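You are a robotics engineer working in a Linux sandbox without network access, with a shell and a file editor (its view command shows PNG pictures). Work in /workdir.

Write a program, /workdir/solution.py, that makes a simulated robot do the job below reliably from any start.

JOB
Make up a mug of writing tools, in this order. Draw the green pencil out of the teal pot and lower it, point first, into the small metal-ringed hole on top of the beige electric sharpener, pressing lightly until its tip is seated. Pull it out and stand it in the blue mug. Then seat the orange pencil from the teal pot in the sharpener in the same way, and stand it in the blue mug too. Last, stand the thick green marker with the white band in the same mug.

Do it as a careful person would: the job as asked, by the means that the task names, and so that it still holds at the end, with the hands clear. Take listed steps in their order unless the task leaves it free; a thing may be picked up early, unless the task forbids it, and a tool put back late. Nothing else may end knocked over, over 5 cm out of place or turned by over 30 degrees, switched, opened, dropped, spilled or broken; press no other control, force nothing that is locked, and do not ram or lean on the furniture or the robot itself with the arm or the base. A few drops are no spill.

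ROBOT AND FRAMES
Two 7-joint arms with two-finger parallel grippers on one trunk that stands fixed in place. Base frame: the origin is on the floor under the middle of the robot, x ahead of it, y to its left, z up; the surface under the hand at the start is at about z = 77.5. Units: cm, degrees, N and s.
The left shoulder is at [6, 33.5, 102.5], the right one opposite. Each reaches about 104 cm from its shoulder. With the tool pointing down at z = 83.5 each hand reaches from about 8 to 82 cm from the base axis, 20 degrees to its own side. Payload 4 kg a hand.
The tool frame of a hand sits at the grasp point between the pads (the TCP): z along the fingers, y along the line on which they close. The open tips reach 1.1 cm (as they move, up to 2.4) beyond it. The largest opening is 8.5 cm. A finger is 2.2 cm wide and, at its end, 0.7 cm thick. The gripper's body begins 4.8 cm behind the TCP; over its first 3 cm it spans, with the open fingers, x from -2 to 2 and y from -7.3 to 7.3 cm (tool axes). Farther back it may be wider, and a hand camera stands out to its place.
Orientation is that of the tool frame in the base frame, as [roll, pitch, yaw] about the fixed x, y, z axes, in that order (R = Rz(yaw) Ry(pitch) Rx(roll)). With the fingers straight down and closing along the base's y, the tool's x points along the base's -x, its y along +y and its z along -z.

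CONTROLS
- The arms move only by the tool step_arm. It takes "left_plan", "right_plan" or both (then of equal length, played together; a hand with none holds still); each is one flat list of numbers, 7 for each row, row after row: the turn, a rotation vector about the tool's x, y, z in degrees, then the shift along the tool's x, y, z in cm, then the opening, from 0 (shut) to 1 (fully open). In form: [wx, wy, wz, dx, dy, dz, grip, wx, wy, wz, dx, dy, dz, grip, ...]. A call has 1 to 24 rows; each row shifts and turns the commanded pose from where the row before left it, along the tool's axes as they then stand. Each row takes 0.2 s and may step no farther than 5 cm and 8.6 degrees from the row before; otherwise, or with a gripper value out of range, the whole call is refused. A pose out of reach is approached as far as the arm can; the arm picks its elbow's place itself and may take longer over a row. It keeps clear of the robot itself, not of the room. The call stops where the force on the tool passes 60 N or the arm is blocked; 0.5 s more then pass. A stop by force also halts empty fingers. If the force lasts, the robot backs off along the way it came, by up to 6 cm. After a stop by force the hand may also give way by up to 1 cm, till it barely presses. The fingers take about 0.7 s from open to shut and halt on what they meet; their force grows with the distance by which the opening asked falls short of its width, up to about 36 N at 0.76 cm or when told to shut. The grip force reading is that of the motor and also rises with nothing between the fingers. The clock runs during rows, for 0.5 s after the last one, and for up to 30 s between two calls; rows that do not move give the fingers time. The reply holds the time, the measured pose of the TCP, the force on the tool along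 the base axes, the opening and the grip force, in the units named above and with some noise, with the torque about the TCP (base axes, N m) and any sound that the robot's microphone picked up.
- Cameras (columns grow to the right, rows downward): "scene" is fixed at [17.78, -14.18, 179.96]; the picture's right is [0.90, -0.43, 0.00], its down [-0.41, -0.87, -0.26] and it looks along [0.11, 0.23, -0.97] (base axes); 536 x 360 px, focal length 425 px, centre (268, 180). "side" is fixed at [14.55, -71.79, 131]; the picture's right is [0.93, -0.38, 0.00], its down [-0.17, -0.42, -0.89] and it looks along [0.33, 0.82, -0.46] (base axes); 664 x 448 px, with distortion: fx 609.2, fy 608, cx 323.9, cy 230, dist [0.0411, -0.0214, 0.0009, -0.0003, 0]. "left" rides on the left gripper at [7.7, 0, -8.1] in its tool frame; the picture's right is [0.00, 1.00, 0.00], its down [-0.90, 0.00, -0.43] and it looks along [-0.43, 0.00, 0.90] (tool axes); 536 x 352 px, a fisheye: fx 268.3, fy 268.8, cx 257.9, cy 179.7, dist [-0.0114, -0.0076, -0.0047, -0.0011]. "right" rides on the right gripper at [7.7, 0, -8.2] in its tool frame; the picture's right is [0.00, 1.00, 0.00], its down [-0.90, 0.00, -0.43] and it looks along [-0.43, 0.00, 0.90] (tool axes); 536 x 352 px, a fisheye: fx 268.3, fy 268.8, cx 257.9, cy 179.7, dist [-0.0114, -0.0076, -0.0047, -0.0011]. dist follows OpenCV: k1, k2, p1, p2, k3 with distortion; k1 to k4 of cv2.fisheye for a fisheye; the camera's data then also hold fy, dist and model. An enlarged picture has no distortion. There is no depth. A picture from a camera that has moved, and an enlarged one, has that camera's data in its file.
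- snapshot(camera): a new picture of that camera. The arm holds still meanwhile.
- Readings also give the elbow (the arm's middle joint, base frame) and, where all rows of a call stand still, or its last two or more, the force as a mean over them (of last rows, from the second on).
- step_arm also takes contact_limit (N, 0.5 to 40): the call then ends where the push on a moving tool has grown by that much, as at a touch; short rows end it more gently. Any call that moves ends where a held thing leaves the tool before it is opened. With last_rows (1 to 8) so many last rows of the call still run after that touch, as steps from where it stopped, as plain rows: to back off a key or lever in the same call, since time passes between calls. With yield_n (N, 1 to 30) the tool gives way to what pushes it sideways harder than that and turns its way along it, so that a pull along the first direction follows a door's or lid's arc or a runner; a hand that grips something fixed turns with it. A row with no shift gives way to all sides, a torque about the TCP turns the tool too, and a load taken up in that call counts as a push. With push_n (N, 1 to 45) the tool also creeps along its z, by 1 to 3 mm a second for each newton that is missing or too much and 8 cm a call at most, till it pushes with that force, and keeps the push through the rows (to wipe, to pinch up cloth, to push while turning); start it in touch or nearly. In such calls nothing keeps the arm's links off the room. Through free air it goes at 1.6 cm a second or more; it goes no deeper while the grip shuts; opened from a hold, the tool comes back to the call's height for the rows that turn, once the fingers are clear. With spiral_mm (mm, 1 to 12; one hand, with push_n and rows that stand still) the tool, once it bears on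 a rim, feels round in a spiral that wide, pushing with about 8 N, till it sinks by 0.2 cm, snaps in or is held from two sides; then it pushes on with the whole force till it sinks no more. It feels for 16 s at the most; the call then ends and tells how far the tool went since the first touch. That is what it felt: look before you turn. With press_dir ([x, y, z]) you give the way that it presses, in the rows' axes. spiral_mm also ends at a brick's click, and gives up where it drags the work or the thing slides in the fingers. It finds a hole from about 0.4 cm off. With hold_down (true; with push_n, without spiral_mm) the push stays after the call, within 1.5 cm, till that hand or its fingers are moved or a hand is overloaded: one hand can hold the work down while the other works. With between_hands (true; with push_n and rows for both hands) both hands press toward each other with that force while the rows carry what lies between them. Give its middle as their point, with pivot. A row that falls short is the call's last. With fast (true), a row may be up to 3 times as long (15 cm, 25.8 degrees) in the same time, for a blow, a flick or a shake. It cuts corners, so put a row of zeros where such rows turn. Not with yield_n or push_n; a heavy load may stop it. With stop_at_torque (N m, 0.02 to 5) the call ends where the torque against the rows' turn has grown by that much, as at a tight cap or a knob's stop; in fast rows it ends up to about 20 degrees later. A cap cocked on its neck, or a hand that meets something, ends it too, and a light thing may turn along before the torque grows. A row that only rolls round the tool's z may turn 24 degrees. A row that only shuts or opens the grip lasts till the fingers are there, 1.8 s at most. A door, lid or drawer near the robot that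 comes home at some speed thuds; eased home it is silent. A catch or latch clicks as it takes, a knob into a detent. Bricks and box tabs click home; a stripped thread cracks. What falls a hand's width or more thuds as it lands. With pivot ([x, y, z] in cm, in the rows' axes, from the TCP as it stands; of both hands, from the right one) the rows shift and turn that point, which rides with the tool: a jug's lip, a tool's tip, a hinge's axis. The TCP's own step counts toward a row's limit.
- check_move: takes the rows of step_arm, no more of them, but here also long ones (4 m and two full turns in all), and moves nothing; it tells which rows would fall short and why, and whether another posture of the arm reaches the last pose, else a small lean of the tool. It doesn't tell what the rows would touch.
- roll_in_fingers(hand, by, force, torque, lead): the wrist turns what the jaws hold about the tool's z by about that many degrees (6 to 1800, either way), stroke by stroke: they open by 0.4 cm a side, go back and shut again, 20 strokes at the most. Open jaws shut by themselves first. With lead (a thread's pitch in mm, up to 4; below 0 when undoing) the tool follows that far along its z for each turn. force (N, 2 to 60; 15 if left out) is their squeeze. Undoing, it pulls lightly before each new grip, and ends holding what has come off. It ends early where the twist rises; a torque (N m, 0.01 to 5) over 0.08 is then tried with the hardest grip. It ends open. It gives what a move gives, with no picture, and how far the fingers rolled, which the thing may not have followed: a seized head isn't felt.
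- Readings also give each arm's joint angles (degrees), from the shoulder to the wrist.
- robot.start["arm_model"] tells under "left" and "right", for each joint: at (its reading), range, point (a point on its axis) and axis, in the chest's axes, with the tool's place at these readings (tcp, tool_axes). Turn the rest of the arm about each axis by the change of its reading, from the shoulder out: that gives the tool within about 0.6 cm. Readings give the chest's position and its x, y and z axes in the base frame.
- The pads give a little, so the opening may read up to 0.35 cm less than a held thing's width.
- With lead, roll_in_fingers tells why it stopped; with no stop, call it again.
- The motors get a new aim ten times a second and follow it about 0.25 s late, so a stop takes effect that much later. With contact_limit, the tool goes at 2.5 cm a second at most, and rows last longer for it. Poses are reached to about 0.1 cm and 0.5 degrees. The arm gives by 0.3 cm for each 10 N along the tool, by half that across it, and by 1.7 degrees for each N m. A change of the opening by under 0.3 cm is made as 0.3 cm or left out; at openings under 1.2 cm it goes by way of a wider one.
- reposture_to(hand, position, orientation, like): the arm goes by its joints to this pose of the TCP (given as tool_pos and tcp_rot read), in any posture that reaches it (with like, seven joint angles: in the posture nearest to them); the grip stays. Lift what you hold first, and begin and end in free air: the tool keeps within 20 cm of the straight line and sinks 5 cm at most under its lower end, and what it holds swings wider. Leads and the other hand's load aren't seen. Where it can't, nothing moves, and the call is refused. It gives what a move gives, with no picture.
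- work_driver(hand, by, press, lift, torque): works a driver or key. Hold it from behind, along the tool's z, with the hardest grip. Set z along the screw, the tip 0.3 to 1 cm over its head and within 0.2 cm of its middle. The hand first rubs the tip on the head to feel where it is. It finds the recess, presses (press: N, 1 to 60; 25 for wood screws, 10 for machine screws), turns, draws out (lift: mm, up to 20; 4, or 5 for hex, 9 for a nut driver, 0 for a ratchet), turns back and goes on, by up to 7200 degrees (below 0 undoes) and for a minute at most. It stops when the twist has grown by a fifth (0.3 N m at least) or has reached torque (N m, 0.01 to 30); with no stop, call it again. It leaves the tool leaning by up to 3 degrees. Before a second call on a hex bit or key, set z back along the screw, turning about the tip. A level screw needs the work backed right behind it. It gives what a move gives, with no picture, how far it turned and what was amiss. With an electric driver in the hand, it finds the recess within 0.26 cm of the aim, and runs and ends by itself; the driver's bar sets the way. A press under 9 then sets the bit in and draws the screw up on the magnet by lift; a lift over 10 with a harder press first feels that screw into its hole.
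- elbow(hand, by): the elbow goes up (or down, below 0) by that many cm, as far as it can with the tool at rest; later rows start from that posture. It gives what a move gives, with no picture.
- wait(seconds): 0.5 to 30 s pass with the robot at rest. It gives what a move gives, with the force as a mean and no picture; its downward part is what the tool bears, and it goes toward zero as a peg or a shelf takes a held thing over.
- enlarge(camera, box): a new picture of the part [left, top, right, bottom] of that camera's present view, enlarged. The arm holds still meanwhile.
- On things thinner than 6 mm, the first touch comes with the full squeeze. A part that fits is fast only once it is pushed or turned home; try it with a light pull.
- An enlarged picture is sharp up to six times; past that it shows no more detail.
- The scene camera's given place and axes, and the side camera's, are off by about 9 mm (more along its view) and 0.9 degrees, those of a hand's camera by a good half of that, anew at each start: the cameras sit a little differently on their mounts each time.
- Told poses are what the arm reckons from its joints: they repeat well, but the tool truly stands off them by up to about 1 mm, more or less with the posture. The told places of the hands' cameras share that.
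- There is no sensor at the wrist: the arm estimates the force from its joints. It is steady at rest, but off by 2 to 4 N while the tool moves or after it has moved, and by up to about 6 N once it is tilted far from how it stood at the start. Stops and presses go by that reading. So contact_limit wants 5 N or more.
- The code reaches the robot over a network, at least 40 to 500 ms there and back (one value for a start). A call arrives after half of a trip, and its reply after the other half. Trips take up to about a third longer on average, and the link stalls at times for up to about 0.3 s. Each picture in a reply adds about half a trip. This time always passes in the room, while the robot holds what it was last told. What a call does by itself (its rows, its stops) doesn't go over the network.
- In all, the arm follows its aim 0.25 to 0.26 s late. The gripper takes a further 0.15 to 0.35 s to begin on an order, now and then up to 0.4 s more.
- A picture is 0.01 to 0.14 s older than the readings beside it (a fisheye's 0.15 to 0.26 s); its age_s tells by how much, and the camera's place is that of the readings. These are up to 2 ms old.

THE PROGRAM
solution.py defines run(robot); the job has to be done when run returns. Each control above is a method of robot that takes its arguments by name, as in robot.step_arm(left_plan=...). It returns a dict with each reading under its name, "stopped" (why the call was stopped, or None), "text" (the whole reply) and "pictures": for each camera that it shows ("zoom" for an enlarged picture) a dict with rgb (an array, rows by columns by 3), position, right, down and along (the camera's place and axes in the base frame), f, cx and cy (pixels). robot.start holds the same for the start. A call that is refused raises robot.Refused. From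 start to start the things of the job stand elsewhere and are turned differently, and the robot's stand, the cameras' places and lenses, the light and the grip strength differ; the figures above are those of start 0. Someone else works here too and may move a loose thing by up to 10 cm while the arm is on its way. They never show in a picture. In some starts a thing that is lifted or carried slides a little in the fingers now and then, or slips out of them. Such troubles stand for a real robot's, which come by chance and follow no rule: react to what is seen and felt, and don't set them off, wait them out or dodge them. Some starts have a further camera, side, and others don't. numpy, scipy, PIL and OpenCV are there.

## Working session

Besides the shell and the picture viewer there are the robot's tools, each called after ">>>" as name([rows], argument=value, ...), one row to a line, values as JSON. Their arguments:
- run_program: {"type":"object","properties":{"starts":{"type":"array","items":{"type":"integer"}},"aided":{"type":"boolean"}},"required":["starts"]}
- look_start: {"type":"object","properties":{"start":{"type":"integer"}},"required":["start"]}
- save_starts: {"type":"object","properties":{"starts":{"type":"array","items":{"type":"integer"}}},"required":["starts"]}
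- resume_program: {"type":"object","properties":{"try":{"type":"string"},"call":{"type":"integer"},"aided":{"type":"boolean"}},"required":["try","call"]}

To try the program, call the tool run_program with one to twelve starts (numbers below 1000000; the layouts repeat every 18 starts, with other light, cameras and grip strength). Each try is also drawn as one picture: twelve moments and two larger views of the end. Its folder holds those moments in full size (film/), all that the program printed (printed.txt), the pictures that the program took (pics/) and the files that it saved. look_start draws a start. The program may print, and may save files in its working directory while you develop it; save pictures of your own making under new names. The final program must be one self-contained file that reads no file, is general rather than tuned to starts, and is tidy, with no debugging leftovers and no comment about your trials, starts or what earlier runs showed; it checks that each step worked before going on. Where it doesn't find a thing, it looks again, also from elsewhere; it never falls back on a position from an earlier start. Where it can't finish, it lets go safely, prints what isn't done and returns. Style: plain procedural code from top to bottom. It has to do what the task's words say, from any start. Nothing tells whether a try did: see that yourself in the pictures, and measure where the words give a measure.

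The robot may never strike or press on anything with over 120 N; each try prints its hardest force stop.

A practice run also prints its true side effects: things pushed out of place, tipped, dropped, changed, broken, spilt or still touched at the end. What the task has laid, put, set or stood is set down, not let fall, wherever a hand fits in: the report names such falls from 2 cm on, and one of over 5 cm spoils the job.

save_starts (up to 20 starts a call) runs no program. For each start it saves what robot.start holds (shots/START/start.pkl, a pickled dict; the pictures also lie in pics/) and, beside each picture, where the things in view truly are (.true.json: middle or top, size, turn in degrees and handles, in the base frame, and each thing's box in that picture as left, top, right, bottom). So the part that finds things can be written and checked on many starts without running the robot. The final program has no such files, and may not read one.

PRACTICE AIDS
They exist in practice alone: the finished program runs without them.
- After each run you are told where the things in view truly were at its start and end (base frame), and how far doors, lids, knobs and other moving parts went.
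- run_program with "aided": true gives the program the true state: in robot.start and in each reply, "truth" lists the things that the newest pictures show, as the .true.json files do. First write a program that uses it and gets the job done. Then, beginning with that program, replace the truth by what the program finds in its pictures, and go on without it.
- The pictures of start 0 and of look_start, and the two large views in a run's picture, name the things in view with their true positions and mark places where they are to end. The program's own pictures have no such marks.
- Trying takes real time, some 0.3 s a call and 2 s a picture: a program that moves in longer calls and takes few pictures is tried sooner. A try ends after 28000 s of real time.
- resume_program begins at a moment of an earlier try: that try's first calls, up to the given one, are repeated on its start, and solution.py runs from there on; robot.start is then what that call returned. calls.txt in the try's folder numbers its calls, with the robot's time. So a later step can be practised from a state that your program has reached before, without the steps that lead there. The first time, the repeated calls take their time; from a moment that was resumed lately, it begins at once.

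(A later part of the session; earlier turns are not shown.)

>>> run_program(starts=[1,2,4,5,6,7,9,13], aided=true)

```text
start 1: the program ran to its end; ended at 296 s after 220 calls; force stops 0; side effects: none; picture: runs/004_start1/film.png
truly, at the start (base frame, cm): pencil middle [38.7, -7.0, 86.7], turned -36.0 degrees; pencil sharpener hole top [70.0, -3.0, 82.5], turned -90.0 degrees; mug blue top [23.6, 12.3, 78.2], turned 75.0 degrees; pencil middle [38.7, -3.0, 86.7], turned 36.0 degrees; marker middle [34.0, -15.5, 78.2], turned 180.0 degrees; pencil middle [35.0, -1.8, 86.7], turned 108.0 degrees; pencil middle [35.0, -8.2, 86.7], turned -108.0 degrees; time card middle [50.5, -22.5, 77.5], turned -87.0 degrees; pencil middle [32.6, -5.0, 86.7], turned 180.0 degrees; store receipt middle [50.5, 20.5, 77.5], turned -88.0 degrees; index card middle [50.5, 6.5, 77.5], turned -90.0 degrees; mug middle [24.1, 14.0, 82.2], turned 75.0 degrees; gift certificate middle [50.5, -8.0, 77.5], turned -92.0 degrees; teal pencil pot middle [36.0, -5.0, 82.5], turned 180.0 degrees; adding machine clear key middle [63.4, -37.4, 80.2], slid to -0.0 (shut 0.0, open 0.3); seal embosser lever middle [69.1, 12.0, 83.8], turned to -0.0 degrees (shut 0.0, open 11.0)
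truly, at the end (base frame, cm): pencil middle [25.6, 14.7, 86.7], turned -25.0 degrees; pencil sharpener hole top [70.0, -3.0, 82.5], turned -90.0 degrees; mug blue top [23.6, 12.3, 78.2], turned 75.0 degrees; pencil middle [20.7, 13.4, 86.9], turned 40.0 degrees; marker middle [24.1, 10.0, 84.7], turned 131.0 degrees; pencil middle [32.8, -5.0, 86.7], turned 179.0 degrees; pencil middle [35.2, -1.8, 86.7], turned 107.0 degrees; pencil middle [35.1, -8.2, 86.7], turned -109.0 degrees; teal pencil pot middle [36.1, -5.0, 82.5], turned 179.0 degrees; mug middle [24.1, 14.0, 82.2], turned 75.0 degrees; gift certificate middle [50.5, -8.0, 77.5], turned -92.0 degrees; index card middle [50.5, 6.5, 77.5], turned -90.0 degrees; thick envelope middle [53.0, 69.0, 77.8], turned -94.0 degrees; fuel receipt middle [51.0, 49.0, 77.5], turned -86.0 degrees; out tray middle [34.0, 74.0, 79.0], turned 0.0 degrees; label printer print key middle [78.2, 61.5, 87.8], slid to -0.0 (shut 0.0, open 0.3)
truly, parts that move: adding machine clear key slides from 0 (shut) to 3 (open) mm: -0 at the start, -0 to -0 on the way, -0 at the end; seal embosser lever turns from 0 (shut) to 11 (open) degrees: -0 at the start, -0 to -0 on the way, -0 at the end; adding machine one key slides from 0 (shut) to 3 (open) mm: -0 at the start, -0 to -0 on the way, -0 at the end; adding machine zero key slides from 0 (shut) to 3 (open) mm: -0 at the start, -0 to -0 on the way, -0 at the end; adding machine four key slides from 0 (shut) to 3 (open) mm: -0 at the start, -0 to -0 on the way, -0 at the end; label printer print key slides from 0 (shut) to 3 (open) mm: -0 at the start, -0 to -0 on the way, -0 at the end; hole punch lever turns from 0 (shut) to 11 (open) degrees: -0 at the start, -0 to -0 on the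 way, -0 at the end
 44.4, 152.3] [-0.9, 0.2, 1.1] 8.51 261.6 []
mheld expect [ 65.02  -3.01 103.35] [{'name': 'marker', 'centre': [65.0, -3.0, 101.0], 'size': [1.6, 1.4, 13.0], 'yaw': 30.0, 'tilt': 180, 'foot_top_z': [94.5, 107.6]}]
mheld expect [ 65.02  -3.01 103.35] [{'name': 'marker', 'centre': [65.0, -3.0, 101.0], 'size': [1.6, 1.4, 13.0], 'yaw': 30.0, 'tilt': 180, 'foot_top_z': [94.5, 107.6]}]
check 0 every row is in reach
  at left [44.96, 61.97, 118.02] [-179.8, 0.0, -130.2] [-60.0, 34.2, -59.0, 47.0, 30.9, 110.5, 148.1] [-0.1, -1.0, 3.1] 8.51 268.1 []
  at right [53.99, -4.67, 112.76] [-180.0, 45.2, -119.9] [21.1, 11.0, 8.8, 96.2, -46.4, 48.7, -108.7] [-1.6, -1.1, -0.9] 1.61 269.6 []
check 0 every row is in reach
  at right [26.65, 4.99, 111.01] [-166.4, 49.2, -10.1] [25.8, 28.3, -10.9, 78.8, -39.5, 97.6, -49.5] [0.4, 0.0, -0.5] 1.61 273.2 []
mug now [23.6 12.3 78.2] [0. 0. 0.]
  at right [26.19, 6.63, 101.0] [-166.3, 49.4, -10.0] [27.5, 34.9, -11.1, 87.7, -38.8, 84.8, -41.0] [1.7, 0.2, -0.5] 1.61 276.4 []
  at right [26.03, 8.37, 91.22] [-166.3, 49.3, -10.0] [29.2, 44.2, -11.3, 91.4, -39.4, 73.6, -33.8] [1.2, 0.8, -0.2] 1.61 279.8 []
STOP stopped in row 12 (right hand): the force on the tool changed by as much as was asked; the commanded pose now lies on the row's line, as far along as the tool got
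  at right [26.05, 8.52, 90.31] [-166.5, 49.4, -10.1] [29.3, 45.2, -11.3, 91.4, -39.4, 72.8, -33.3] [0.9, -0.9, -1.3] 1.61 283.0 ["stopped in row 12 (right hand): the force on the tool changed by as much as was asked; the commanded pose now lies on the row's line, as far along as the tool got"]
tip [23.86148771 11.34042998 78.30649815] force [0.93, -0.83, -1.51]
  at right [26.07, 8.52, 90.43] [-166.4, 49.3, -10.1] [29.3, 45.1, -11.3, 91.4, -39.4, 72.9, -33.4] [-0.4, 1.1, -1.4] 1.61 285.0 []
  at right [26.06, 8.53, 90.44] [-166.4, 49.3, -10.1] [29.3, 45.1, -11.3, 91.4, -39.4, 72.9, -33.4] [-0.2, 0.9, -1.1] 2.99 286.4 []
  at right [28.43, 6.01, 100.1] [-166.4, 49.2, -10.2] [25.9, 37.1, -10.9, 85.2, -37.5, 86.0, -40.1] [1.2, -0.7, -2.1] 2.99 288.5 []
  at right [28.32, 5.96, 110.14] [-166.4, 49.1, -10.1] [25.7, 31.3, -11.6, 75.5, -38.7, 97.6, -50.1] [1.3, 1.2, -0.1] 2.99 289.9 []
  at right [28.38, 6.01, 110.06] [-166.4, 49.3, -10.0] [25.7, 31.5, -11.6, 75.4, -38.8, 97.7, -50.1] [1.0, 0.2, -1.1] 8.51 291.9 []
check 0 every row is in reach
  at right [25.92, -1.09, 109.35] [-179.9, 20.1, -79.9] [39.7, -0.3, -4.6, 101.5, -17.8, 68.1, -119.1] [-0.7, -0.6, 1.3] 8.51 294.7 []

start 2: the program crashed; ended at 12 s after 9 calls; force stops 0; side effects: none; picture: runs/004_start2/film.png
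truly, at the start (base frame, cm): pencil middle [38.7, -12.0, 86.7], turned -36.0 degrees; mug blue top [28.2, 15.2, 78.2], turned 36.0 degrees; pencil middle [38.7, -8.0, 86.7], turned 36.0 degrees; marker middle [34.0, -20.5, 78.2], turned 180.0 degrees; pencil middle [35.0, -6.8, 86.7], turned 108.0 degrees; pencil middle [32.6, -10.0, 86.7], turned 180.0 degrees; index card middle [50.5, 1.5, 77.5], turned -90.0 degrees; store receipt middle [50.5, 15.5, 77.5], turned -88.0 degrees; pencil middle [34.9, -13.2, 86.7], turned -108.0 degrees; mug middle [29.7, 16.2, 82.2], turned 36.0 degrees; teal pencil pot middle [36.0, -10.0, 82.5], turned 180.0 degrees; seal embosser lever middle [69.1, 7.0, 83.8], turned to -0.0 degrees (shut 0.0, open 11.0); gift certificate middle [50.5, -13.0, 77.5], turned -92.0 degrees; hole punch lever middle [68.4, 22.0, 83.3], turned to -0.0 degrees (shut 0.0, open 11.0); expense card middle [50.5, 30.0, 77.5], turned -93.0 degrees; seal embosser middle [68.3, 7.0, 82.5], turned -90.0 degrees
truly, at the end (base frame, cm): pencil middle [38.7, -12.0, 86.7], turned -36.0 degrees; mug blue top [28.2, 15.2, 78.2], turned 36.0 degrees; pencil middle [38.7, -8.0, 86.7], turned 36.0 degrees; marker middle [34.0, -20.5, 78.2], turned 180.0 degrees; pencil middle [34.9, -13.2, 86.7], turned -108.0 degrees; pencil middle [32.6, -10.0, 86.7], turned 180.0 degrees; pencil middle [35.0, -6.8, 86.7], turned 108.0 degrees; thick envelope middle [53.0, 64.0, 77.8], turned -94.0 degrees; teal pencil pot middle [36.0, -10.0, 82.5], turned 180.0 degrees; out tray middle [34.0, 69.0, 79.0], turned 0.0 degrees; fuel receipt middle [51.0, 44.0, 77.5], turned -86.0 degrees
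truly, parts that move: seal embosser lever turns from 0 (shut) to 11 (open) degrees: -0 at the start, -0 to -0 on the way, -0 at the end; hole punch lever turns from 0 (shut) to 11 (open) degrees: -0 at the start, -0 to -0 on the way, -0 at the end; adding machine clear key slides from 0 (shut) to 3 (open) mm: -0 at the start, -0 to -0 on the way, -0 at the end
  at left [37.96, 25.03, 121.99] [-179.9, -5.0, -179.7] [3.7, 7.7, -11.0, 66.5, 0.0, 110.7, 165.0] [0.7, -1.7, 0.7] 8.52 2.5 []
  at right [41.98, -17.92, 121.9] [-180.0, -0.1, 180.0] [-17.6, 25.4, -76.0, 58.9, 26.7, 112.2, 133.8] [-0.9, 2.6, -1.0] 8.52 6.0 []
  at left [45.16, 61.99, 118.01] [179.9, -0.2, -130.1] [-30.4, 26.2, 13.1, 47.9, -5.9, 106.6, 170.6] [1.0, 0.2, 0.4] 8.52 11.4 []
Traceback (most recent call last):
  File "solution.py", line 63, in run
    try: job(robot)
         ~~~^^^^^^^
  File "solution.py", line 82, in job
    pot=np.array(g('teal pencil pot')['centre']);hole=np.array(g('pencil sharpener hole')['top'])+[0,0,5];mug=np.array(g('mug blue')['top'])
                                                               ~^^^^^^^^^^^^^^^^^^^^^^^^^
  File "solution.py", line 81, in <lambda>
    g=lambda n:[t for t in T if t['name']==n][-1]
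               ~~~~~~~~~~~~~~~~~~~~~~~~~~~~~~^^^^
IndexError: list index out of range

start 4: the program ran to its end; ended at 321 s after 224 calls; force stops 0; side effects: none; picture: runs/004_start4/film.png
truly, at the start (base frame, cm): pencil middle [38.7, -7.0, 86.7], turned -36.0 degrees; pencil sharpener hole top [70.0, -3.0, 82.5], turned -90.0 degrees; mug blue top [36.9, 7.7, 78.2], turned -167.0 degrees; pencil middle [38.7, -3.0, 86.7], turned 36.0 degrees; marker middle [34.0, -15.5, 78.2], turned 180.0 degrees; pencil middle [35.0, -1.8, 86.7], turned 108.0 degrees; mug middle [35.2, 7.3, 82.2], turned -167.0 degrees; pencil middle [32.6, -5.0, 86.7], turned 180.0 degrees; time card middle [50.5, -22.5, 77.5], turned -87.0 degrees; pencil middle [35.0, -8.2, 86.7], turned -108.0 degrees; index card middle [50.5, 6.5, 77.5], turned -90.0 degrees; store receipt middle [50.5, 20.5, 77.5], turned -88.0 degrees; teal pencil pot middle [36.0, -5.0, 82.5], turned 180.0 degrees; adding machine clear key middle [63.4, -37.4, 80.2], slid to -0.0 (shut 0.0, open 0.3); pencil middle [46.8, -43.0, 77.8], turned 2.0 degrees; pencil middle [50.2, -43.0, 77.8], turned 178.0 degrees
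truly, at the end (base frame, cm): pencil middle [39.3, 9.7, 86.9], turned -33.0 degrees; pencil sharpener hole top [70.0, -3.0, 82.5], turned -90.0 degrees; mug blue top [36.9, 7.7, 78.2], turned -167.0 degrees; pencil middle [34.1, 8.9, 86.9], turned 40.0 degrees; marker middle [37.4, 5.4, 84.7], turned 131.0 degrees; pencil middle [35.3, -8.2, 86.7], turned -109.0 degrees; pencil middle [35.1, -1.8, 86.7], turned 107.0 degrees; pencil middle [32.9, -4.7, 86.7], turned 180.0 degrees; teal pencil pot middle [36.1, -5.0, 82.5], turned 180.0 degrees; mug middle [35.2, 7.3, 82.2], turned -167.0 degrees; gift certificate middle [50.5, -8.0, 77.5], turned -92.0 degrees; index card middle [50.5, 6.5, 77.5], turned -90.0 degrees; time card middle [50.5, -22.5, 77.5], turned -87.0 degrees; pencil sharpener middle [70.0, -3.0, 82.5], turned -90.0 degrees; thick envelope middle [53.0, 69.0, 77.8], turned -94.0 degrees; store receipt middle [50.5, 20.5, 77.5], turned -88.0 degrees
truly, parts that move: adding machine clear key slides from 0 (shut) to 3 (open) mm: -0 at the start, -0 to -0 on the way, -0 at the end; adding machine one key slides from 0 (shut) to 3 (open) mm: -0 at the start, -0 to -0 on the way, -0 at the end; adding machine zero key slides from 0 (shut) to 3 (open) mm: -0 at the start, -0 to -0 on the way, -0 at the end; seal embosser lever turns from 0 (shut) to 11 (open) degrees: -0 at the start, -0 to -0 on the way, -0 at the end; hole punch lever turns from 0 (shut) to 11 (open) degrees: -0 at the start, -0 to -0 on the way, -0 at the end; label printer print key slides from 0 (shut) to 3 (open) mm: -0 at the start, -0 to -0 on the way, -0 at the end
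9, 26.8, 44.8, 152.6] [1.0, 0.2, -0.2] 8.53 281.6 []
mheld expect [ 65.04  -2.93 103.37] [{'name': 'marker', 'centre': [65.1, -2.9, 101.2], 'size': [1.6, 1.4, 13.0], 'yaw': 30.0, 'tilt': 179, 'foot_top_z': [94.6, 107.7]}]
mheld expect [ 65.04  -2.93 103.37] [{'name': 'marker', 'centre': [65.1, -2.9, 101.2], 'size': [1.6, 1.4, 13.0], 'yaw': 30.0, 'tilt': 179, 'foot_top_z': [94.6, 107.7]}]
check 0 every row is in reach
  at left [45.07, 61.91, 118.22] [180.0, 0.1, -130.1] [-55.0, 30.7, -43.3, 46.6, 21.8, 108.6, 153.4] [1.4, -0.1, -0.3] 8.53 289.5 []
  at right [53.97, -4.64, 113.03] [-179.5, 44.9, -119.6] [21.8, 10.8, 9.1, 95.7, -45.3, 48.9, -109.9] [-0.9, 1.6, -0.5] 1.61 291.2 []
check 0 every row is in reach
  at right [39.88, 0.29, 111.02] [-166.5, 49.4, -9.9] [18.0, 42.5, -9.1, 53.5, -36.3, 113.9, -48.8] [-2.1, 1.4, -1.1] 1.61 295.1 []
mug now [36.9  7.7 78.2] [0. 0. 0.]
  at right [39.57, 2.0, 101.05] [-166.5, 49.4, -10.1] [19.4, 46.6, -8.7, 64.1, -33.7, 101.2, -40.5] [-1.9, 1.9, -0.4] 1.61 298.6 []
  at right [39.22, 3.73, 91.17] [-166.6, 49.4, -10.1] [21.0, 53.7, -8.5, 69.1, -32.9, 90.6, -34.5] [-1.2, 1.8, 0.0] 1.61 302.4 []
STOP stopped in row 14 (right hand): the force on the tool changed by as much as was asked; the commanded pose now lies on the row's line, as far along as the tool got
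  at right [39.24, 3.94, 90.32] [-166.5, 49.3, -10.1] [21.2, 54.5, -8.5, 69.2, -32.9, 89.7, -34.1] [-2.3, 2.4, -0.1] 1.61 306.1 ["stopped in row 14 (right hand): the force on the tool changed by as much as was asked; the commanded pose now lies on the row's line, as far along as the tool got"]
tip [37.08261443  6.79104983 78.26154841] force [-2.34, 2.43, -0.21]
  at right [39.24, 3.93, 90.41] [-166.6, 49.3, -10.1] [21.2, 54.4, -8.5, 69.1, -32.9, 89.8, -34.2] [-2.0, 2.3, 0.2] 1.61 308.3 []
  at right [39.25, 3.93, 90.42] [-166.5, 49.3, -10.1] [21.2, 54.4, -8.5, 69.1, -32.9, 89.8, -34.2] [-2.1, 2.3, 0.4] 2.96 309.9 []
  at right [41.51, 1.49, 100.15] [-166.8, 48.9, -10.3] [18.6, 49.1, -8.6, 60.4, -32.7, 102.6, -40.4] [-1.8, 2.8, -0.8] 2.96 312.1 []
  at right [41.54, 1.59, 110.19] [-166.8, 48.9, -10.3] [18.8, 45.9, -9.7, 48.1, -35.9, 114.6, -50.8] [-1.3, 1.9, -1.2] 2.96 313.8 []
  at right [41.55, 1.58, 110.16] [-166.8, 49.0, -10.3] [18.8, 46.0, -9.7, 48.1, -35.9, 114.6, -50.7] [-1.4, 1.9, -1.2] 8.53 315.8 []
check 0 every row is in reach
  at right [39.24, -5.73, 109.27] [179.7, 19.9, -80.1] [30.6, 10.9, 6.3, 89.1, -21.2, 76.1, -100.0] [-1.4, 2.9, 1.1] 8.53 318.8 []

start 5: the program ran to its end; ended at 272 s after 222 calls; force stops 0; side effects: pencil was pushed out of place; pencil was pushed out of place; pencil was pushed out of place; picture: runs/004_start5/film.png
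truly, at the start (base frame, cm): pencil middle [38.7, -2.0, 86.7], turned -36.0 degrees; pencil sharpener hole top [70.0, 2.0, 82.5], turned -90.0 degrees; mug blue top [30.6, 11.7, 78.2], turned 78.0 degrees; pencil middle [38.7, 2.0, 86.7], turned 36.0 degrees; marker middle [34.0, -10.5, 78.2], turned 180.0 degrees; seal embosser lever middle [69.1, 17.0, 83.8], turned to -0.0 degrees (shut 0.0, open 11.0); store receipt middle [50.5, 25.5, 77.5], turned -88.0 degrees; index card middle [50.5, 11.5, 77.5], turned -90.0 degrees; pencil middle [35.0, 3.2, 86.7], turned 108.0 degrees; pencil middle [35.0, -3.2, 86.7], turned -108.0 degrees; hole punch lever middle [68.4, 32.0, 83.3], turned to -0.0 degrees (shut 0.0, open 11.0); mug middle [31.0, 13.4, 82.2], turned 78.0 degrees; pencil middle [32.6, 0.0, 86.7], turned 180.0 degrees; seal embosser middle [68.3, 17.0, 82.5], turned -90.0 degrees; teal pencil pot middle [36.0, 0.0, 82.5], turned 180.0 degrees; pencil sharpener middle [70.0, 2.0, 82.5], turned -90.0 degrees
truly, at the end (base frame, cm): pencil middle [33.0, 13.6, 86.9], turned -25.0 degrees; pencil sharpener hole top [70.0, 2.0, 82.5], turned -90.0 degrees; mug blue top [30.6, 11.7, 78.2], turned 78.0 degrees; pencil middle [28.0, 13.3, 86.8], turned 40.0 degrees; marker middle [30.2, 9.7, 84.6], turned 110.0 degrees; pencil middle [34.0, -0.6, 85.7], turned -92.0 degrees; pencil middle [34.9, 0.9, 85.6], turned -146.0 degrees; pencil middle [37.3, -2.2, 85.4], turned 178.0 degrees; teal pencil pot middle [36.3, -0.8, 82.5], turned 180.0 degrees; mug middle [31.0, 13.4, 82.2], turned 78.0 degrees; gift certificate middle [50.5, -3.0, 77.5], turned -92.0 degrees; index card middle [50.5, 11.5, 77.5], turned -90.0 degrees; time card middle [50.5, -17.5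, 77.5], turned -87.0 degrees; fuel receipt middle [51.0, 54.0, 77.5], turned -86.0 degrees; thick envelope middle [53.0, 74.0, 77.8], turned -94.0 degrees; out tray middle [34.0, 79.0, 79.0], turned 0.0 degrees
truly, parts that move: seal embosser lever turns from 0 (shut) to 11 (open) degrees: -0 at the start, -0 to -0 on the way, -0 at the end; hole punch lever turns from 0 (shut) to 11 (open) degrees: -0 at the start, -0 to -0 on the way, -0 at the end; adding machine clear key slides from 0 (shut) to 3 (open) mm: -0 at the start, -0 to -0 on the way, -0 at the end; adding machine one key slides from 0 (shut) to 3 (open) mm: -0 at the start, -0 to -0 on the way, -0 at the end; adding machine zero key slides from 0 (shut) to 3 (open) mm: -0 at the start, -0 to -0 on the way, -0 at the end
4.4, 107.5]}]
check 0 every row is in reach
  at left [45.12, 61.95, 118.0] [-179.6, -0.1, -130.0] [-60.9, 35.7, -63.8, 46.7, 33.9, 111.5, 146.1] [-0.7, 0.0, -1.0] 8.51 242.0 []
  at right [53.95, 0.26, 112.96] [180.0, 45.1, -120.1] [24.2, 12.8, 4.1, 93.3, -41.7, 44.2, -117.6] [0.4, 2.2, 0.3] 1.41 243.4 []
check 0 every row is in reach
  at right [33.63, 4.33, 111.01] [-166.2, 49.4, -9.8] [19.4, 37.0, -17.1, 64.9, -34.8, 103.4, -52.5] [2.6, 2.4, -0.4] 1.41 246.8 []
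mug now [30.6 11.7 78.2] [0. 0. 0.]
  at right [33.33, 5.95, 100.95] [-166.7, 49.3, -10.3] [21.0, 42.4, -16.4, 74.2, -32.9, 91.0, -44.8] [1.6, 1.8, -0.7] 1.41 249.4 []
STOP stopped in row 7 (right hand): the arm was blocked (hand on something outside); the commanded pose is now the measured one
  at right [32.64, 9.93, 94.86] [-164.0, 49.7, -9.1] [23.9, 48.1, -16.9, 76.4, -34.4, 81.9, -41.6] [1.9, 2.9, -1.6] 1.41 253.0 ['stops so far: 1', 'stopped in row 7 (right hand): the arm was blocked (hand on something outside); the commanded pose is now the measured one']
STOP stopped in row 24 (right hand): the force on the tool changed by as much as was asked; the commanded pose now lies on the row's line, as far along as the tool got
  at right [32.72, 9.1, 93.05] [-165.3, 49.2, -9.5] [23.8, 49.1, -16.4, 77.3, -33.3, 80.9, -40.2] [0.7, 2.4, -0.7] 1.41 258.5 ['stops so far: 1', "stopped in row 24 (right hand): the force on the tool changed by as much as was asked; the commanded pose now lies on the row's line, as far along as the tool got"]
tip [30.60275565 12.12182552 81.03752801] force [0.87, 2.14, -1.0]
  at right [32.7, 9.06, 93.15] [-165.2, 49.2, -9.4] [23.8, 49.0, -16.4, 77.3, -33.3, 81.0, -40.3] [1.1, 2.0, -1.3] 1.41 260.3 ['stops so far: 1']
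  at right [32.7, 9.07, 93.19] [-165.3, 49.2, -9.5] [23.8, 49.0, -16.4, 77.3, -33.3, 81.1, -40.4] [0.2, 2.5, 0.5] 2.96 261.8 ['stops so far: 1']
  at right [35.07, 6.56, 102.74] [-165.2, 49.1, -9.4] [20.9, 43.3, -16.5, 68.9, -33.2, 94.2, -46.5] [1.4, 2.7, -1.5] 2.96 263.9 ['stops so far: 1']
  at right [35.08, 6.57, 112.61] [-165.2, 49.2, -9.4] [21.4, 39.8, -17.3, 57.0, -35.7, 105.9, -56.7] [1.8, 1.6, -0.1] 2.96 266.0 ['stops so far: 1']
  at right [35.1, 6.58, 112.73] [-165.2, 49.2, -9.4] [21.4, 39.8, -17.3, 56.8, -35.7, 106.0, -56.8] [0.6, 1.5, 0.1] 8.51 267.8 ['stops so far: 1']
check 0 every row is in reach
  at right [32.85, -1.72, 109.25] [-179.8, 20.2, -80.1] [32.6, 6.2, -3.5, 94.8, -18.7, 70.6, -111.3] [-0.3, 1.1, 0.0] 8.51 270.4 ['stops so far: 1']

start 6: the program ran to its end; ended at 357 s after 241 calls; force stops 0; side effects: none; picture: runs/004_start6/film.png
truly, at the start (base frame, cm): pencil middle [38.7, -7.0, 86.7], turned -36.0 degrees; pencil sharpener hole top [70.0, -3.0, 82.5], turned -90.0 degrees; mug blue top [37.2, 38.5, 78.2], turned -37.0 degrees; pencil middle [38.7, -3.0, 86.7], turned 36.0 degrees; marker middle [34.0, -15.5, 78.2], turned 180.0 degrees; pencil middle [35.0, -8.2, 86.7], turned -108.0 degrees; time card middle [50.5, -22.5, 77.5], turned -87.0 degrees; gift certificate middle [50.5, -8.0, 77.5], turned -92.0 degrees; pencil middle [32.6, -5.0, 86.7], turned 180.0 degrees; pencil middle [35.0, -1.8, 86.7], turned 108.0 degrees; teal pencil pot middle [36.0, -5.0, 82.5], turned 180.0 degrees; pencil sharpener middle [70.0, -3.0, 82.5], turned -90.0 degrees; adding machine clear key middle [63.4, -37.4, 80.2], slid to -0.0 (shut 0.0, open 0.3); time stamp clock middle [75.5, -19.0, 85.5], turned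 -90.0 degrees; adding machine one key middle [66.4, -37.4, 80.9], slid to -0.0 (shut 0.0, open 0.3); adding machine four key middle [69.4, -37.4, 81.6], slid to -0.0 (shut 0.0, open 0.3)
truly, at the end (base frame, cm): pencil middle [42.5, 38.2, 77.9], turned -63.0 degrees; pencil sharpener hole top [70.0, -3.0, 82.5], turned -90.0 degrees; mug blue top [35.5, 41.5, 78.2], turned -12.0 degrees; pencil middle [32.7, 42.6, 86.9], turned 42.0 degrees; marker middle [42.2, 25.8, 84.0], turned 61.0 degrees; pencil middle [35.0, -1.8, 86.7], turned 108.0 degrees; thick envelope middle [53.0, 69.0, 77.8], turned -94.0 degrees; mug middle [37.3, 41.1, 82.2], turned -12.0 degrees; fuel receipt middle [51.0, 49.0, 77.5], turned -86.0 degrees; out tray middle [34.0, 74.0, 79.0], turned 0.0 degrees; pencil middle [32.7, -5.0, 86.7], turned 180.0 degrees; store receipt middle [50.5, 20.5, 77.5], turned -88.0 degrees; label printer print key middle [78.2, 61.5, 87.8], slid to -0.0 (shut 0.0, open 0.3)
truly, parts that move: adding machine clear key slides from 0 (shut) to 3 (open) mm: -0 at the start, -0 to -0 on the way, -0 at the end; adding machine one key slides from 0 (shut) to 3 (open) mm: -0 at the start, -0 to -0 on the way, -0 at the end; adding machine four key slides from 0 (shut) to 3 (open) mm: -0 at the start, -0 to -0 on the way, -0 at the end; label printer print key slides from 0 (shut) to 3 (open) mm: -0 at the start, -0 to -0 on the way, -0 at the end; seal embosser lever turns from 0 (shut) to 11 (open) degrees: -0 at the start, -0 to -0 on the way, -0 at the end; hole punch lever turns from 0 (shut) to 11 (open) degrees: -0 at the start, -0 to -0 on the way, -0 at the end; stapler lever turns from 0 (shut) to 11 (open) degrees: -0 at the start, -0 to -0 on the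 way, -0 at the end; adding machine zero key slides from 0 (shut) to 3 (open) mm: -0 at the start, -0 to -0 on the way, -0 at the end
9.9, 45.4, -89.9] [143.8, -20.4, 141.8, 93.9, -34.7, 73.2, -78.8] [-0.9, -4.0, -3.1] 1.61 286.4 []
  at right [64.09, -4.74, 106.9] [-179.9, 45.0, -119.8] [163.3, -30.8, 139.6, 85.9, -18.9, 38.1, -121.8] [-0.6, -2.8, -1.6] 1.61 289.2 []
check 0 every row is in reach
  at left [49.43, 5.48, 111.46] [-179.8, 35.1, 152.4] [-20.6, 12.0, -65.6, 98.3, 26.8, 44.4, 152.6] [-0.6, -1.2, 0.7] 8.5 294.8 []
mheld expect [ 65.06  -3.08 103.31] [{'name': 'marker', 'centre': [65.1, -3.1, 100.9], 'size': [1.6, 1.4, 13.0], 'yaw': 31.0, 'tilt': 180, 'foot_top_z': [94.4, 107.5]}]
mheld expect [ 65.06  -3.08 103.31] [{'name': 'marker', 'centre': [65.1, -3.1, 101.0], 'size': [1.6, 1.4, 13.0], 'yaw': 31.0, 'tilt': 180, 'foot_top_z': [94.4, 107.5]}]
check 0 every row is in reach
  at left [45.22, 61.97, 118.19] [180.0, 0.0, -130.1] [-54.7, 31.0, -43.1, 46.1, 21.9, 108.9, 153.5] [-0.4, -1.7, 2.4] 8.5 300.9 []
  at right [54.0, -4.63, 112.85] [-179.9, 45.0, -119.8] [153.3, -14.1, 132.5, 96.8, -28.3, 42.4, -120.7] [0.5, -2.5, -2.2] 1.61 302.5 []
  at right [42.7, 20.51, 111.47] [178.0, 50.2, -94.3] [175.3, -49.4, 92.2, 86.2, 40.8, 41.1, -170.5] [0.3, -3.5, -2.8] 1.61 306.2 []
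mug now [35.5 41.5 78.2] [0. 0. 0.]
  at right [42.71, 20.49, 111.45] [178.0, 50.2, -94.3] [175.3, -49.9, 91.4, 86.2, 42.1, 41.6, -171.4] [0.1, -2.1, -1.3] 1.61 308.4 []
  at right [42.69, 20.61, 111.37] [178.0, 50.2, -94.3] [175.5, -50.0, 91.6, 86.2, 42.1, 41.4, -171.4] [-0.2, -3.5, -1.7] 1.61 310.5 []
  at right [42.11, 22.73, 103.81] [-179.7, 57.8, -89.2] [175.4, -59.3, 95.9, 97.0, 55.6, 23.6, -174.8] [1.0, -3.4, -2.4] 1.61 346.4 []
tip [42.13083336 27.33859342 92.15146095] force [0.99, -3.37, -2.41]
  at right [42.11, 22.73, 103.81] [-179.7, 57.8, -89.2] [175.4, -59.3, 95.9, 97.0, 55.6, 23.6, -174.8] [1.0, -3.4, -2.5] 1.61 348.3 []
  at right [42.11, 22.73, 103.81] [-179.7, 57.8, -89.2] [175.4, -59.3, 95.9, 97.0, 55.6, 23.6, -174.8] [1.0, -3.3, -2.3] 2.97 349.7 ['heard: thud']
  at right [42.37, 18.83, 113.39] [-179.7, 57.8, -89.2] [168.1, -48.2, 92.2, 91.9, 28.0, 31.5, -155.6] [1.8, -2.4, -3.4] 2.97 351.9 []
  at right [42.36, 18.73, 123.37] [-179.7, 57.7, -89.2] [169.5, -43.2, 87.2, 77.8, 23.6, 46.2, -155.8] [-0.2, -1.9, -3.2] 2.97 353.3 []
  at right [42.33, 18.73, 123.35] [-179.8, 57.8, -89.2] [169.5, -43.3, 87.1, 77.9, 23.6, 46.1, -155.8] [-0.8, -1.8, -2.9] 8.5 355.1 []
  at right [41.81, 20.09, 121.32] [-179.1, 52.4, -87.4] [175.4, -42.5, 91.8, 73.9, 24.7, 51.2, -155.9] [1.0, -2.8, -2.5] 8.5 356.1 []

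start 7: the program ran to its end; ended at 331 s after 212 calls; force stops 0; side effects: none; picture: runs/004_start7/film.png
truly, at the start (base frame, cm): pencil middle [38.7, -12.0, 86.7], turned -36.0 degrees; pencil sharpener hole top [70.0, -8.0, 82.5], turned -90.0 degrees; mug blue top [31.1, 19.5, 78.2], turned -132.0 degrees; pencil middle [38.7, -8.0, 86.7], turned 36.0 degrees; marker middle [34.0, -20.5, 78.2], turned 180.0 degrees; pencil middle [34.9, -13.2, 86.7], turned -108.0 degrees; pencil middle [32.6, -10.0, 86.7], turned 180.0 degrees; pencil middle [35.0, -6.8, 86.7], turned 108.0 degrees; teal pencil pot middle [36.0, -10.0, 82.5], turned 180.0 degrees; mug middle [29.9, 18.2, 82.2], turned -132.0 degrees; time card middle [50.5, -27.5, 77.5], turned -87.0 degrees; store receipt middle [50.5, 15.5, 77.5], turned -88.0 degrees; gift certificate middle [50.5, -13.0, 77.5], turned -92.0 degrees; index card middle [50.5, 1.5, 77.5], turned -90.0 degrees; seal embosser lever middle [69.1, 7.0, 83.8], turned to -0.0 degrees (shut 0.0, open 11.0); hole punch lever middle [68.4, 22.0, 83.3], turned to -0.0 degrees (shut 0.0, open 11.0)
truly, at the end (base frame, cm): pencil middle [33.6, 21.4, 86.9], turned -1.0 degrees; pencil sharpener hole top [70.0, -8.0, 82.5], turned -90.0 degrees; mug blue top [31.1, 19.5, 78.2], turned -132.0 degrees; pencil middle [28.4, 21.1, 86.8], turned 42.0 degrees; marker middle [31.5, 17.2, 84.7], turned 70.0 degrees; pencil middle [35.0, -6.8, 86.7], turned 108.0 degrees; pencil middle [32.7, -10.0, 86.7], turned 180.0 degrees; pencil middle [35.0, -13.2, 86.7], turned -108.0 degrees; mug middle [29.9, 18.2, 82.2], turned -132.0 degrees; teal pencil pot middle [36.0, -10.0, 82.5], turned 180.0 degrees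; index card middle [50.5, 1.5, 77.5], turned -90.0 degrees; store receipt middle [50.5, 15.5, 77.5], turned -88.0 degrees; gift certificate middle [50.5, -13.0, 77.5], turned -92.0 degrees; thick envelope middle [53.0, 64.0, 77.8], turned -94.0 degrees; out tray middle [34.0, 69.0, 79.0], turned 0.0 degrees; expense card middle [50.5, 30.0, 77.5], turned -93.0 degrees
truly, parts that move: seal embosser lever turns from 0 (shut) to 11 (open) degrees: -0 at the start, -0 to -0 on the way, -0 at the end; hole punch lever turns from 0 (shut) to 11 (open) degrees: -0 at the start, -0 to -0 on the way, -0 at the end; adding machine clear key slides from 0 (shut) to 3 (open) mm: -0 at the start, -0 to -0 on the way, -0 at the end; adding machine zero key slides from 0 (shut) to 3 (open) mm: -0 at the start, -0 to -0 on the way, -0 at the end
44, 111.53] [-179.8, 35.0, 152.3] [8.8, 11.7, -39.2, 93.8, 24.5, 45.2, 150.1] [-1.2, 0.1, -0.6] 8.52 291.7 []
mheld expect [ 64.9   -7.97 103.32] [{'name': 'marker', 'centre': [64.9, -7.9, 101.1], 'size': [1.6, 1.4, 13.0], 'yaw': 30.0, 'tilt': 180, 'foot_top_z': [94.6, 107.6]}]
mheld expect [ 64.9   -7.97 103.32] [{'name': 'marker', 'centre': [64.9, -7.9, 101.1], 'size': [1.6, 1.4, 13.0], 'yaw': 30.0, 'tilt': 180, 'foot_top_z': [94.6, 107.6]}]
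check 0 every row is in reach
  at left [45.1, 61.86, 118.14] [179.9, 0.0, -130.2] [-38.6, 26.1, -4.5, 47.8, 2.2, 106.2, 165.5] [-0.2, -0.9, 0.0] 8.52 300.2 []
  at right [53.88, -9.7, 112.95] [-179.5, 45.1, -119.7] [15.1, 9.4, 10.1, 97.7, -47.9, 53.5, -102.5] [2.1, -1.7, 0.9] 1.6 301.9 []
  at right [32.53, 10.91, 110.82] [-179.1, 55.2, -79.4] [25.8, 12.0, -6.6, 107.0, -64.0, 55.8, -75.6] [2.9, -2.0, 0.1] 1.6 305.0 []
mug now [31.1 19.5 78.2] [0. 0. 0.]
  at right [32.25, 12.65, 100.92] [-179.9, 55.0, -80.0] [28.5, 21.8, -7.0, 115.3, -77.5, 47.1, -55.4] [-0.3, -3.3, -0.9] 1.6 309.2 []
  at right [31.98, 14.29, 91.1] [-179.3, 55.2, -79.4] [29.4, 35.2, -9.4, 119.5, -95.4, 42.5, -30.3] [1.2, -3.0, 1.1] 1.6 313.3 []
STOP stopped in row 15 (right hand): the force on the tool changed by as much as was asked; the commanded pose now lies on the row's line, as far along as the tool got
  at right [31.96, 14.48, 90.15] [-179.2, 55.2, -79.4] [29.6, 36.7, -9.4, 119.6, -97.3, 42.5, -27.9] [0.1, -3.3, 0.6] 1.6 317.1 ["stopped in row 15 (right hand): the force on the tool changed by as much as was asked; the commanded pose now lies on the row's line, as far along as the tool got"]
tip [31.29553683 18.52792687 78.24485503] force [-0.02, -3.39, 0.46]
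  at right [31.95, 14.48, 90.22] [-179.3, 55.2, -79.4] [29.6, 36.5, -9.4, 119.5, -97.0, 42.4, -28.3] [0.5, -2.9, -0.1] 1.6 319.5 []
  at right [31.96, 14.49, 90.24] [-179.2, 55.2, -79.3] [29.6, 36.5, -9.4, 119.5, -97.0, 42.4, -28.3] [0.5, -2.9, 0.1] 2.95 321.1 []
  at right [32.65, 10.65, 99.76] [-179.2, 55.1, -79.4] [25.2, 22.4, -7.4, 117.7, -78.2, 48.2, -50.7] [-0.3, -2.2, -0.2] 2.95 323.4 []
  at right [32.6, 10.68, 109.82] [-179.1, 55.0, -79.4] [26.3, 12.5, -5.8, 108.3, -65.0, 55.2, -73.5] [2.2, -2.9, -0.2] 2.95 325.0 []
  at right [32.6, 10.64, 109.72] [-179.2, 55.1, -79.5] [26.2, 12.6, -5.8, 108.4, -65.2, 55.3, -73.2] [2.3, -3.0, -0.3] 8.52 327.0 []
  at right [33.46, 6.09, 109.34] [-179.7, 20.2, -80.1] [42.9, 13.4, -1.7, 85.8, -17.0, 69.6, -120.4] [-0.3, -1.2, 1.7] 8.52 328.9 []

start 9: the program ran to its end; ended at 314 s after 214 calls; force stops 0; side effects: none; picture: runs/004_start9/film.png
truly, at the start (base frame, cm): pencil middle [38.7, -7.0, 86.7], turned -36.0 degrees; pencil sharpener hole top [70.0, -3.0, 82.5], turned -90.0 degrees; mug blue top [23.9, 6.0, 78.2], turned -13.0 degrees; pencil middle [38.7, -3.0, 86.7], turned 36.0 degrees; marker middle [34.0, -15.5, 78.2], turned 180.0 degrees; pencil middle [35.0, -8.2, 86.7], turned -108.0 degrees; pencil middle [35.0, -1.8, 86.7], turned 108.0 degrees; pencil middle [32.6, -5.0, 86.7], turned 180.0 degrees; store receipt middle [50.5, 20.5, 77.5], turned -88.0 degrees; teal pencil pot middle [36.0, -5.0, 82.5], turned 180.0 degrees; index card middle [50.5, 6.5, 77.5], turned -90.0 degrees; mug middle [25.6, 5.6, 82.2], turned -13.0 degrees; time card middle [50.5, -22.5, 77.5], turned -87.0 degrees; seal embosser lever middle [69.1, 12.0, 83.8], turned to -0.0 degrees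 (shut 0.0, open 11.0); expense card middle [50.5, 35.0, 77.5], turned -93.0 degrees; hole punch lever middle [68.3, 27.0, 83.3], turned to -0.0 degrees (shut 0.0, open 11.0)
truly, at the end (base frame, cm): pencil middle [26.4, 8.0, 86.8], turned -21.0 degrees; pencil sharpener hole top [70.0, -3.0, 82.5], turned -90.0 degrees; mug blue top [23.9, 6.0, 78.2], turned -13.0 degrees; pencil middle [21.0, 7.1, 86.8], turned 41.0 degrees; marker middle [24.5, 3.7, 84.7], turned 130.0 degrees; pencil middle [34.2, -7.4, 86.5], turned 177.0 degrees; pencil middle [35.2, -8.2, 86.7], turned -108.0 degrees; pencil middle [35.0, -1.9, 86.7], turned 109.0 degrees; teal pencil pot middle [36.1, -5.0, 82.5], turned 180.0 degrees; mug middle [25.6, 5.6, 82.2], turned -13.0 degrees; gift certificate middle [50.5, -8.0, 77.5], turned -92.0 degrees; thick envelope middle [53.0, 69.0, 77.8], turned -94.0 degrees; index card middle [50.5, 6.5, 77.5], turned -90.0 degrees; time card middle [50.5, -22.5, 77.5], turned -87.0 degrees; fuel receipt middle [51.0, 49.0, 77.5], turned -86.0 degrees; out tray middle [34.0, 74.0, 79.0], turned 0.0 degrees
truly, parts that move: seal embosser lever turns from 0 (shut) to 11 (open) degrees: -0 at the start, -0 to -0 on the way, -0 at the end; hole punch lever turns from 0 (shut) to 11 (open) degrees: -0 at the start, -0 to -0 on the way, -0 at the end; adding machine clear key slides from 0 (shut) to 3 (open) mm: -0 at the start, -0 to -0 on the way, -0 at the end; adding machine zero key slides from 0 (shut) to 3 (open) mm: -0 at the start, -0 to -0 on the way, -0 at the end; label printer print key slides from 0 (shut) to 3 (open) mm: -0 at the start, -0 to -0 on the way, -0 at the end; adding machine one key slides from 0 (shut) to 3 (open) mm: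 -0 at the start, -0 to -0 on the way, -0 at the end
 -66.4, 98.6, 27.1, 44.5, 152.3] [0.5, -0.1, 0.8] 8.51 274.7 []
mheld expect [ 64.94  -3.05 103.21] [{'name': 'marker', 'centre': [65.0, -3.2, 100.8], 'size': [1.6, 1.4, 13.0], 'yaw': 30.0, 'tilt': 180, 'foot_top_z': [94.3, 107.3]}]
mheld expect [ 64.94  -3.05 103.21] [{'name': 'marker', 'centre': [65.0, -3.2, 100.8], 'size': [1.6, 1.4, 13.0], 'yaw': 30.0, 'tilt': 180, 'foot_top_z': [94.3, 107.3]}]
check 0 every row is in reach
  at left [45.06, 61.9, 118.07] [179.7, 0.0, -130.1] [-59.6, 34.5, -59.5, 46.6, 31.7, 111.1, 147.6] [0.5, -1.1, 0.2] 8.51 282.7 []
  at right [53.96, -4.77, 112.73] [179.6, 44.9, -120.5] [20.5, 11.0, 8.1, 95.9, -45.7, 48.9, -109.8] [-0.1, -0.4, -0.4] 1.61 284.3 []
check 0 every row is in reach
  at right [26.91, -1.42, 110.96] [-167.0, 49.4, -10.1] [19.8, 24.8, -9.3, 84.5, -37.0, 101.3, -42.8] [0.8, 2.3, 2.1] 1.61 288.2 []
mug now [23.9  6.  78.2] [0. 0. 0.]
  at right [26.57, 0.29, 100.99] [-166.9, 49.6, -10.5] [21.5, 31.6, -9.6, 93.8, -36.5, 87.2, -34.8] [0.5, 2.0, 3.1] 1.61 292.1 []
  at right [26.28, 2.12, 91.21] [-167.4, 49.1, -10.7] [23.9, 40.9, -9.8, 98.0, -37.0, 74.6, -28.4] [0.9, 1.2, 3.4] 1.61 296.0 []
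STOP stopped in row 12 (right hand): the force on the tool changed by as much as was asked; the commanded pose now lies on the row's line, as far along as the tool got
  at right [26.36, 2.24, 90.47] [-167.1, 49.1, -10.5] [23.9, 41.9, -9.9, 98.1, -37.2, 73.8, -27.6] [1.1, 0.8, 2.6] 1.61 299.1 ["stopped in row 12 (right hand): the force on the tool changed by as much as was asked; the commanded pose now lies on the row's line, as far along as the tool got"]
tip [24.17216982  4.99301168 78.45797707] force [0.96, 0.91, 2.63]
  at right [26.34, 2.13, 90.57] [-167.1, 49.2, -10.5] [23.7, 41.7, -9.8, 98.2, -37.1, 74.0, -27.6] [0.4, 2.2, 2.7] 1.61 301.4 []
  at right [26.34, 2.14, 90.57] [-167.0, 49.2, -10.5] [23.7, 41.8, -9.9, 98.2, -37.1, 74.0, -27.6] [0.5, 2.3, 2.8] 2.97 303.0 []
  at right [28.57, -0.13, 100.25] [-167.1, 49.0, -10.6] [20.5, 33.6, -9.4, 91.1, -35.2, 88.1, -34.4] [-0.2, 3.7, 2.2] 2.97 305.2 []
  at right [28.58, -0.15, 110.29] [-167.1, 49.0, -10.6] [20.1, 27.5, -10.0, 81.2, -36.7, 100.8, -44.1] [1.2, 1.0, 2.2] 2.97 306.9 []
  at right [28.61, -0.15, 110.25] [-167.1, 49.1, -10.5] [20.1, 27.6, -10.0, 81.2, -36.8, 100.8, -44.0] [0.9, 1.4, 2.2] 8.51 309.0 []
check 0 every row is in reach
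  at right [26.1, -7.26, 109.42] [180.0, 20.1, -80.0] [28.2, -5.5, -5.6, 106.3, -19.9, 71.8, -108.8] [-0.8, 0.4, 0.8] 8.51 312.0 []

start 13: the program crashed; ended at 13 s after 9 calls; force stops 0; side effects: none; picture: runs/004_start13/film.png
truly, at the start (base frame, cm): pencil middle [38.7, -2.0, 86.7], turned -36.0 degrees; mug blue top [33.3, 42.7, 78.2], turned -93.0 degrees; pencil middle [38.7, 2.0, 86.7], turned 36.0 degrees; marker middle [34.0, -10.5, 78.2], turned 180.0 degrees; pencil middle [35.0, -3.2, 86.7], turned -108.0 degrees; pencil middle [32.6, 0.0, 86.7], turned 180.0 degrees; pencil middle [35.0, 3.2, 86.7], turned 108.0 degrees; teal pencil pot middle [36.0, 0.0, 82.5], turned 180.0 degrees; gift certificate middle [50.5, -3.0, 77.5], turned -92.0 degrees; time card middle [50.5, -17.5, 77.5], turned -87.0 degrees; index card middle [50.5, 11.5, 77.5], turned -90.0 degrees; pencil sharpener middle [70.0, 2.0, 82.5], turned -90.0 degrees; store receipt middle [50.5, 25.5, 77.5], turned -88.0 degrees; mug middle [33.2, 40.9, 82.2], turned -93.0 degrees; adding machine clear key middle [63.4, -32.4, 80.2], slid to -0.0 (shut 0.0, open 0.3); time stamp clock middle [75.5, -14.0, 85.5], turned -90.0 degrees
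truly, at the end (base frame, cm): pencil middle [38.7, -2.0, 86.7], turned -36.0 degrees; mug blue top [33.3, 42.7, 78.2], turned -93.0 degrees; pencil middle [38.7, 2.0, 86.7], turned 36.0 degrees; marker middle [34.0, -10.5, 78.2], turned 180.0 degrees; pencil middle [35.0, -3.2, 86.7], turned -108.0 degrees; pencil middle [32.6, 0.0, 86.7], turned 180.0 degrees; pencil middle [35.0, 3.2, 86.7], turned 108.0 degrees; fuel receipt middle [51.0, 54.0, 77.5], turned -86.0 degrees; thick envelope middle [53.0, 74.0, 77.8], turned -94.0 degrees; mug middle [33.2, 40.9, 82.2], turned -93.0 degrees; out tray middle [34.0, 79.0, 79.0], turned 0.0 degrees; teal pencil pot middle [36.0, 0.0, 82.5], turned 180.0 degrees
truly, parts that move: adding machine clear key slides from 0 (shut) to 3 (open) mm: -0 at the start, -0 to -0 on the way, -0 at the end; adding machine one key slides from 0 (shut) to 3 (open) mm: -0 at the start, -0 to -0 on the way, -0 at the end
  at left [37.96, 25.0, 122.04] [-179.8, -4.9, 179.8] [-15.7, 9.7, -36.7, 65.8, 4.2, 110.8, 160.7] [-0.6, -0.1, -0.8] 8.53 1.5 []
  at right [41.96, -18.03, 122.0] [179.9, 0.0, 180.0] [8.4, 13.4, -20.4, 59.9, 4.8, 107.4, 153.1] [1.6, -0.8, -0.5] 8.53 6.5 []
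  at left [44.85, 62.12, 118.06] [180.0, -0.1, -129.8] [-43.6, 26.7, -14.1, 47.7, 6.6, 106.3, 162.6] [1.1, -0.6, 0.3] 8.53 12.4 []
Traceback (most recent call last):
  File "solution.py", line 63, in run
    try: job(robot)
         ~~~^^^^^^^
  File "solution.py", line 82, in job
    pot=np.array(g('teal pencil pot')['centre']);hole=np.array(g('pencil sharpener hole')['top'])+[0,0,5];mug=np.array(g('mug blue')['top'])
                                                               ~^^^^^^^^^^^^^^^^^^^^^^^^^
  File "solution.py", line 81, in <lambda>
    g=lambda n:[t for t in T if t['name']==n][-1]
               ~~~~~~~~~~~~~~~~~~~~~~~~~~~~~~^^^^
IndexError: list index out of range
```

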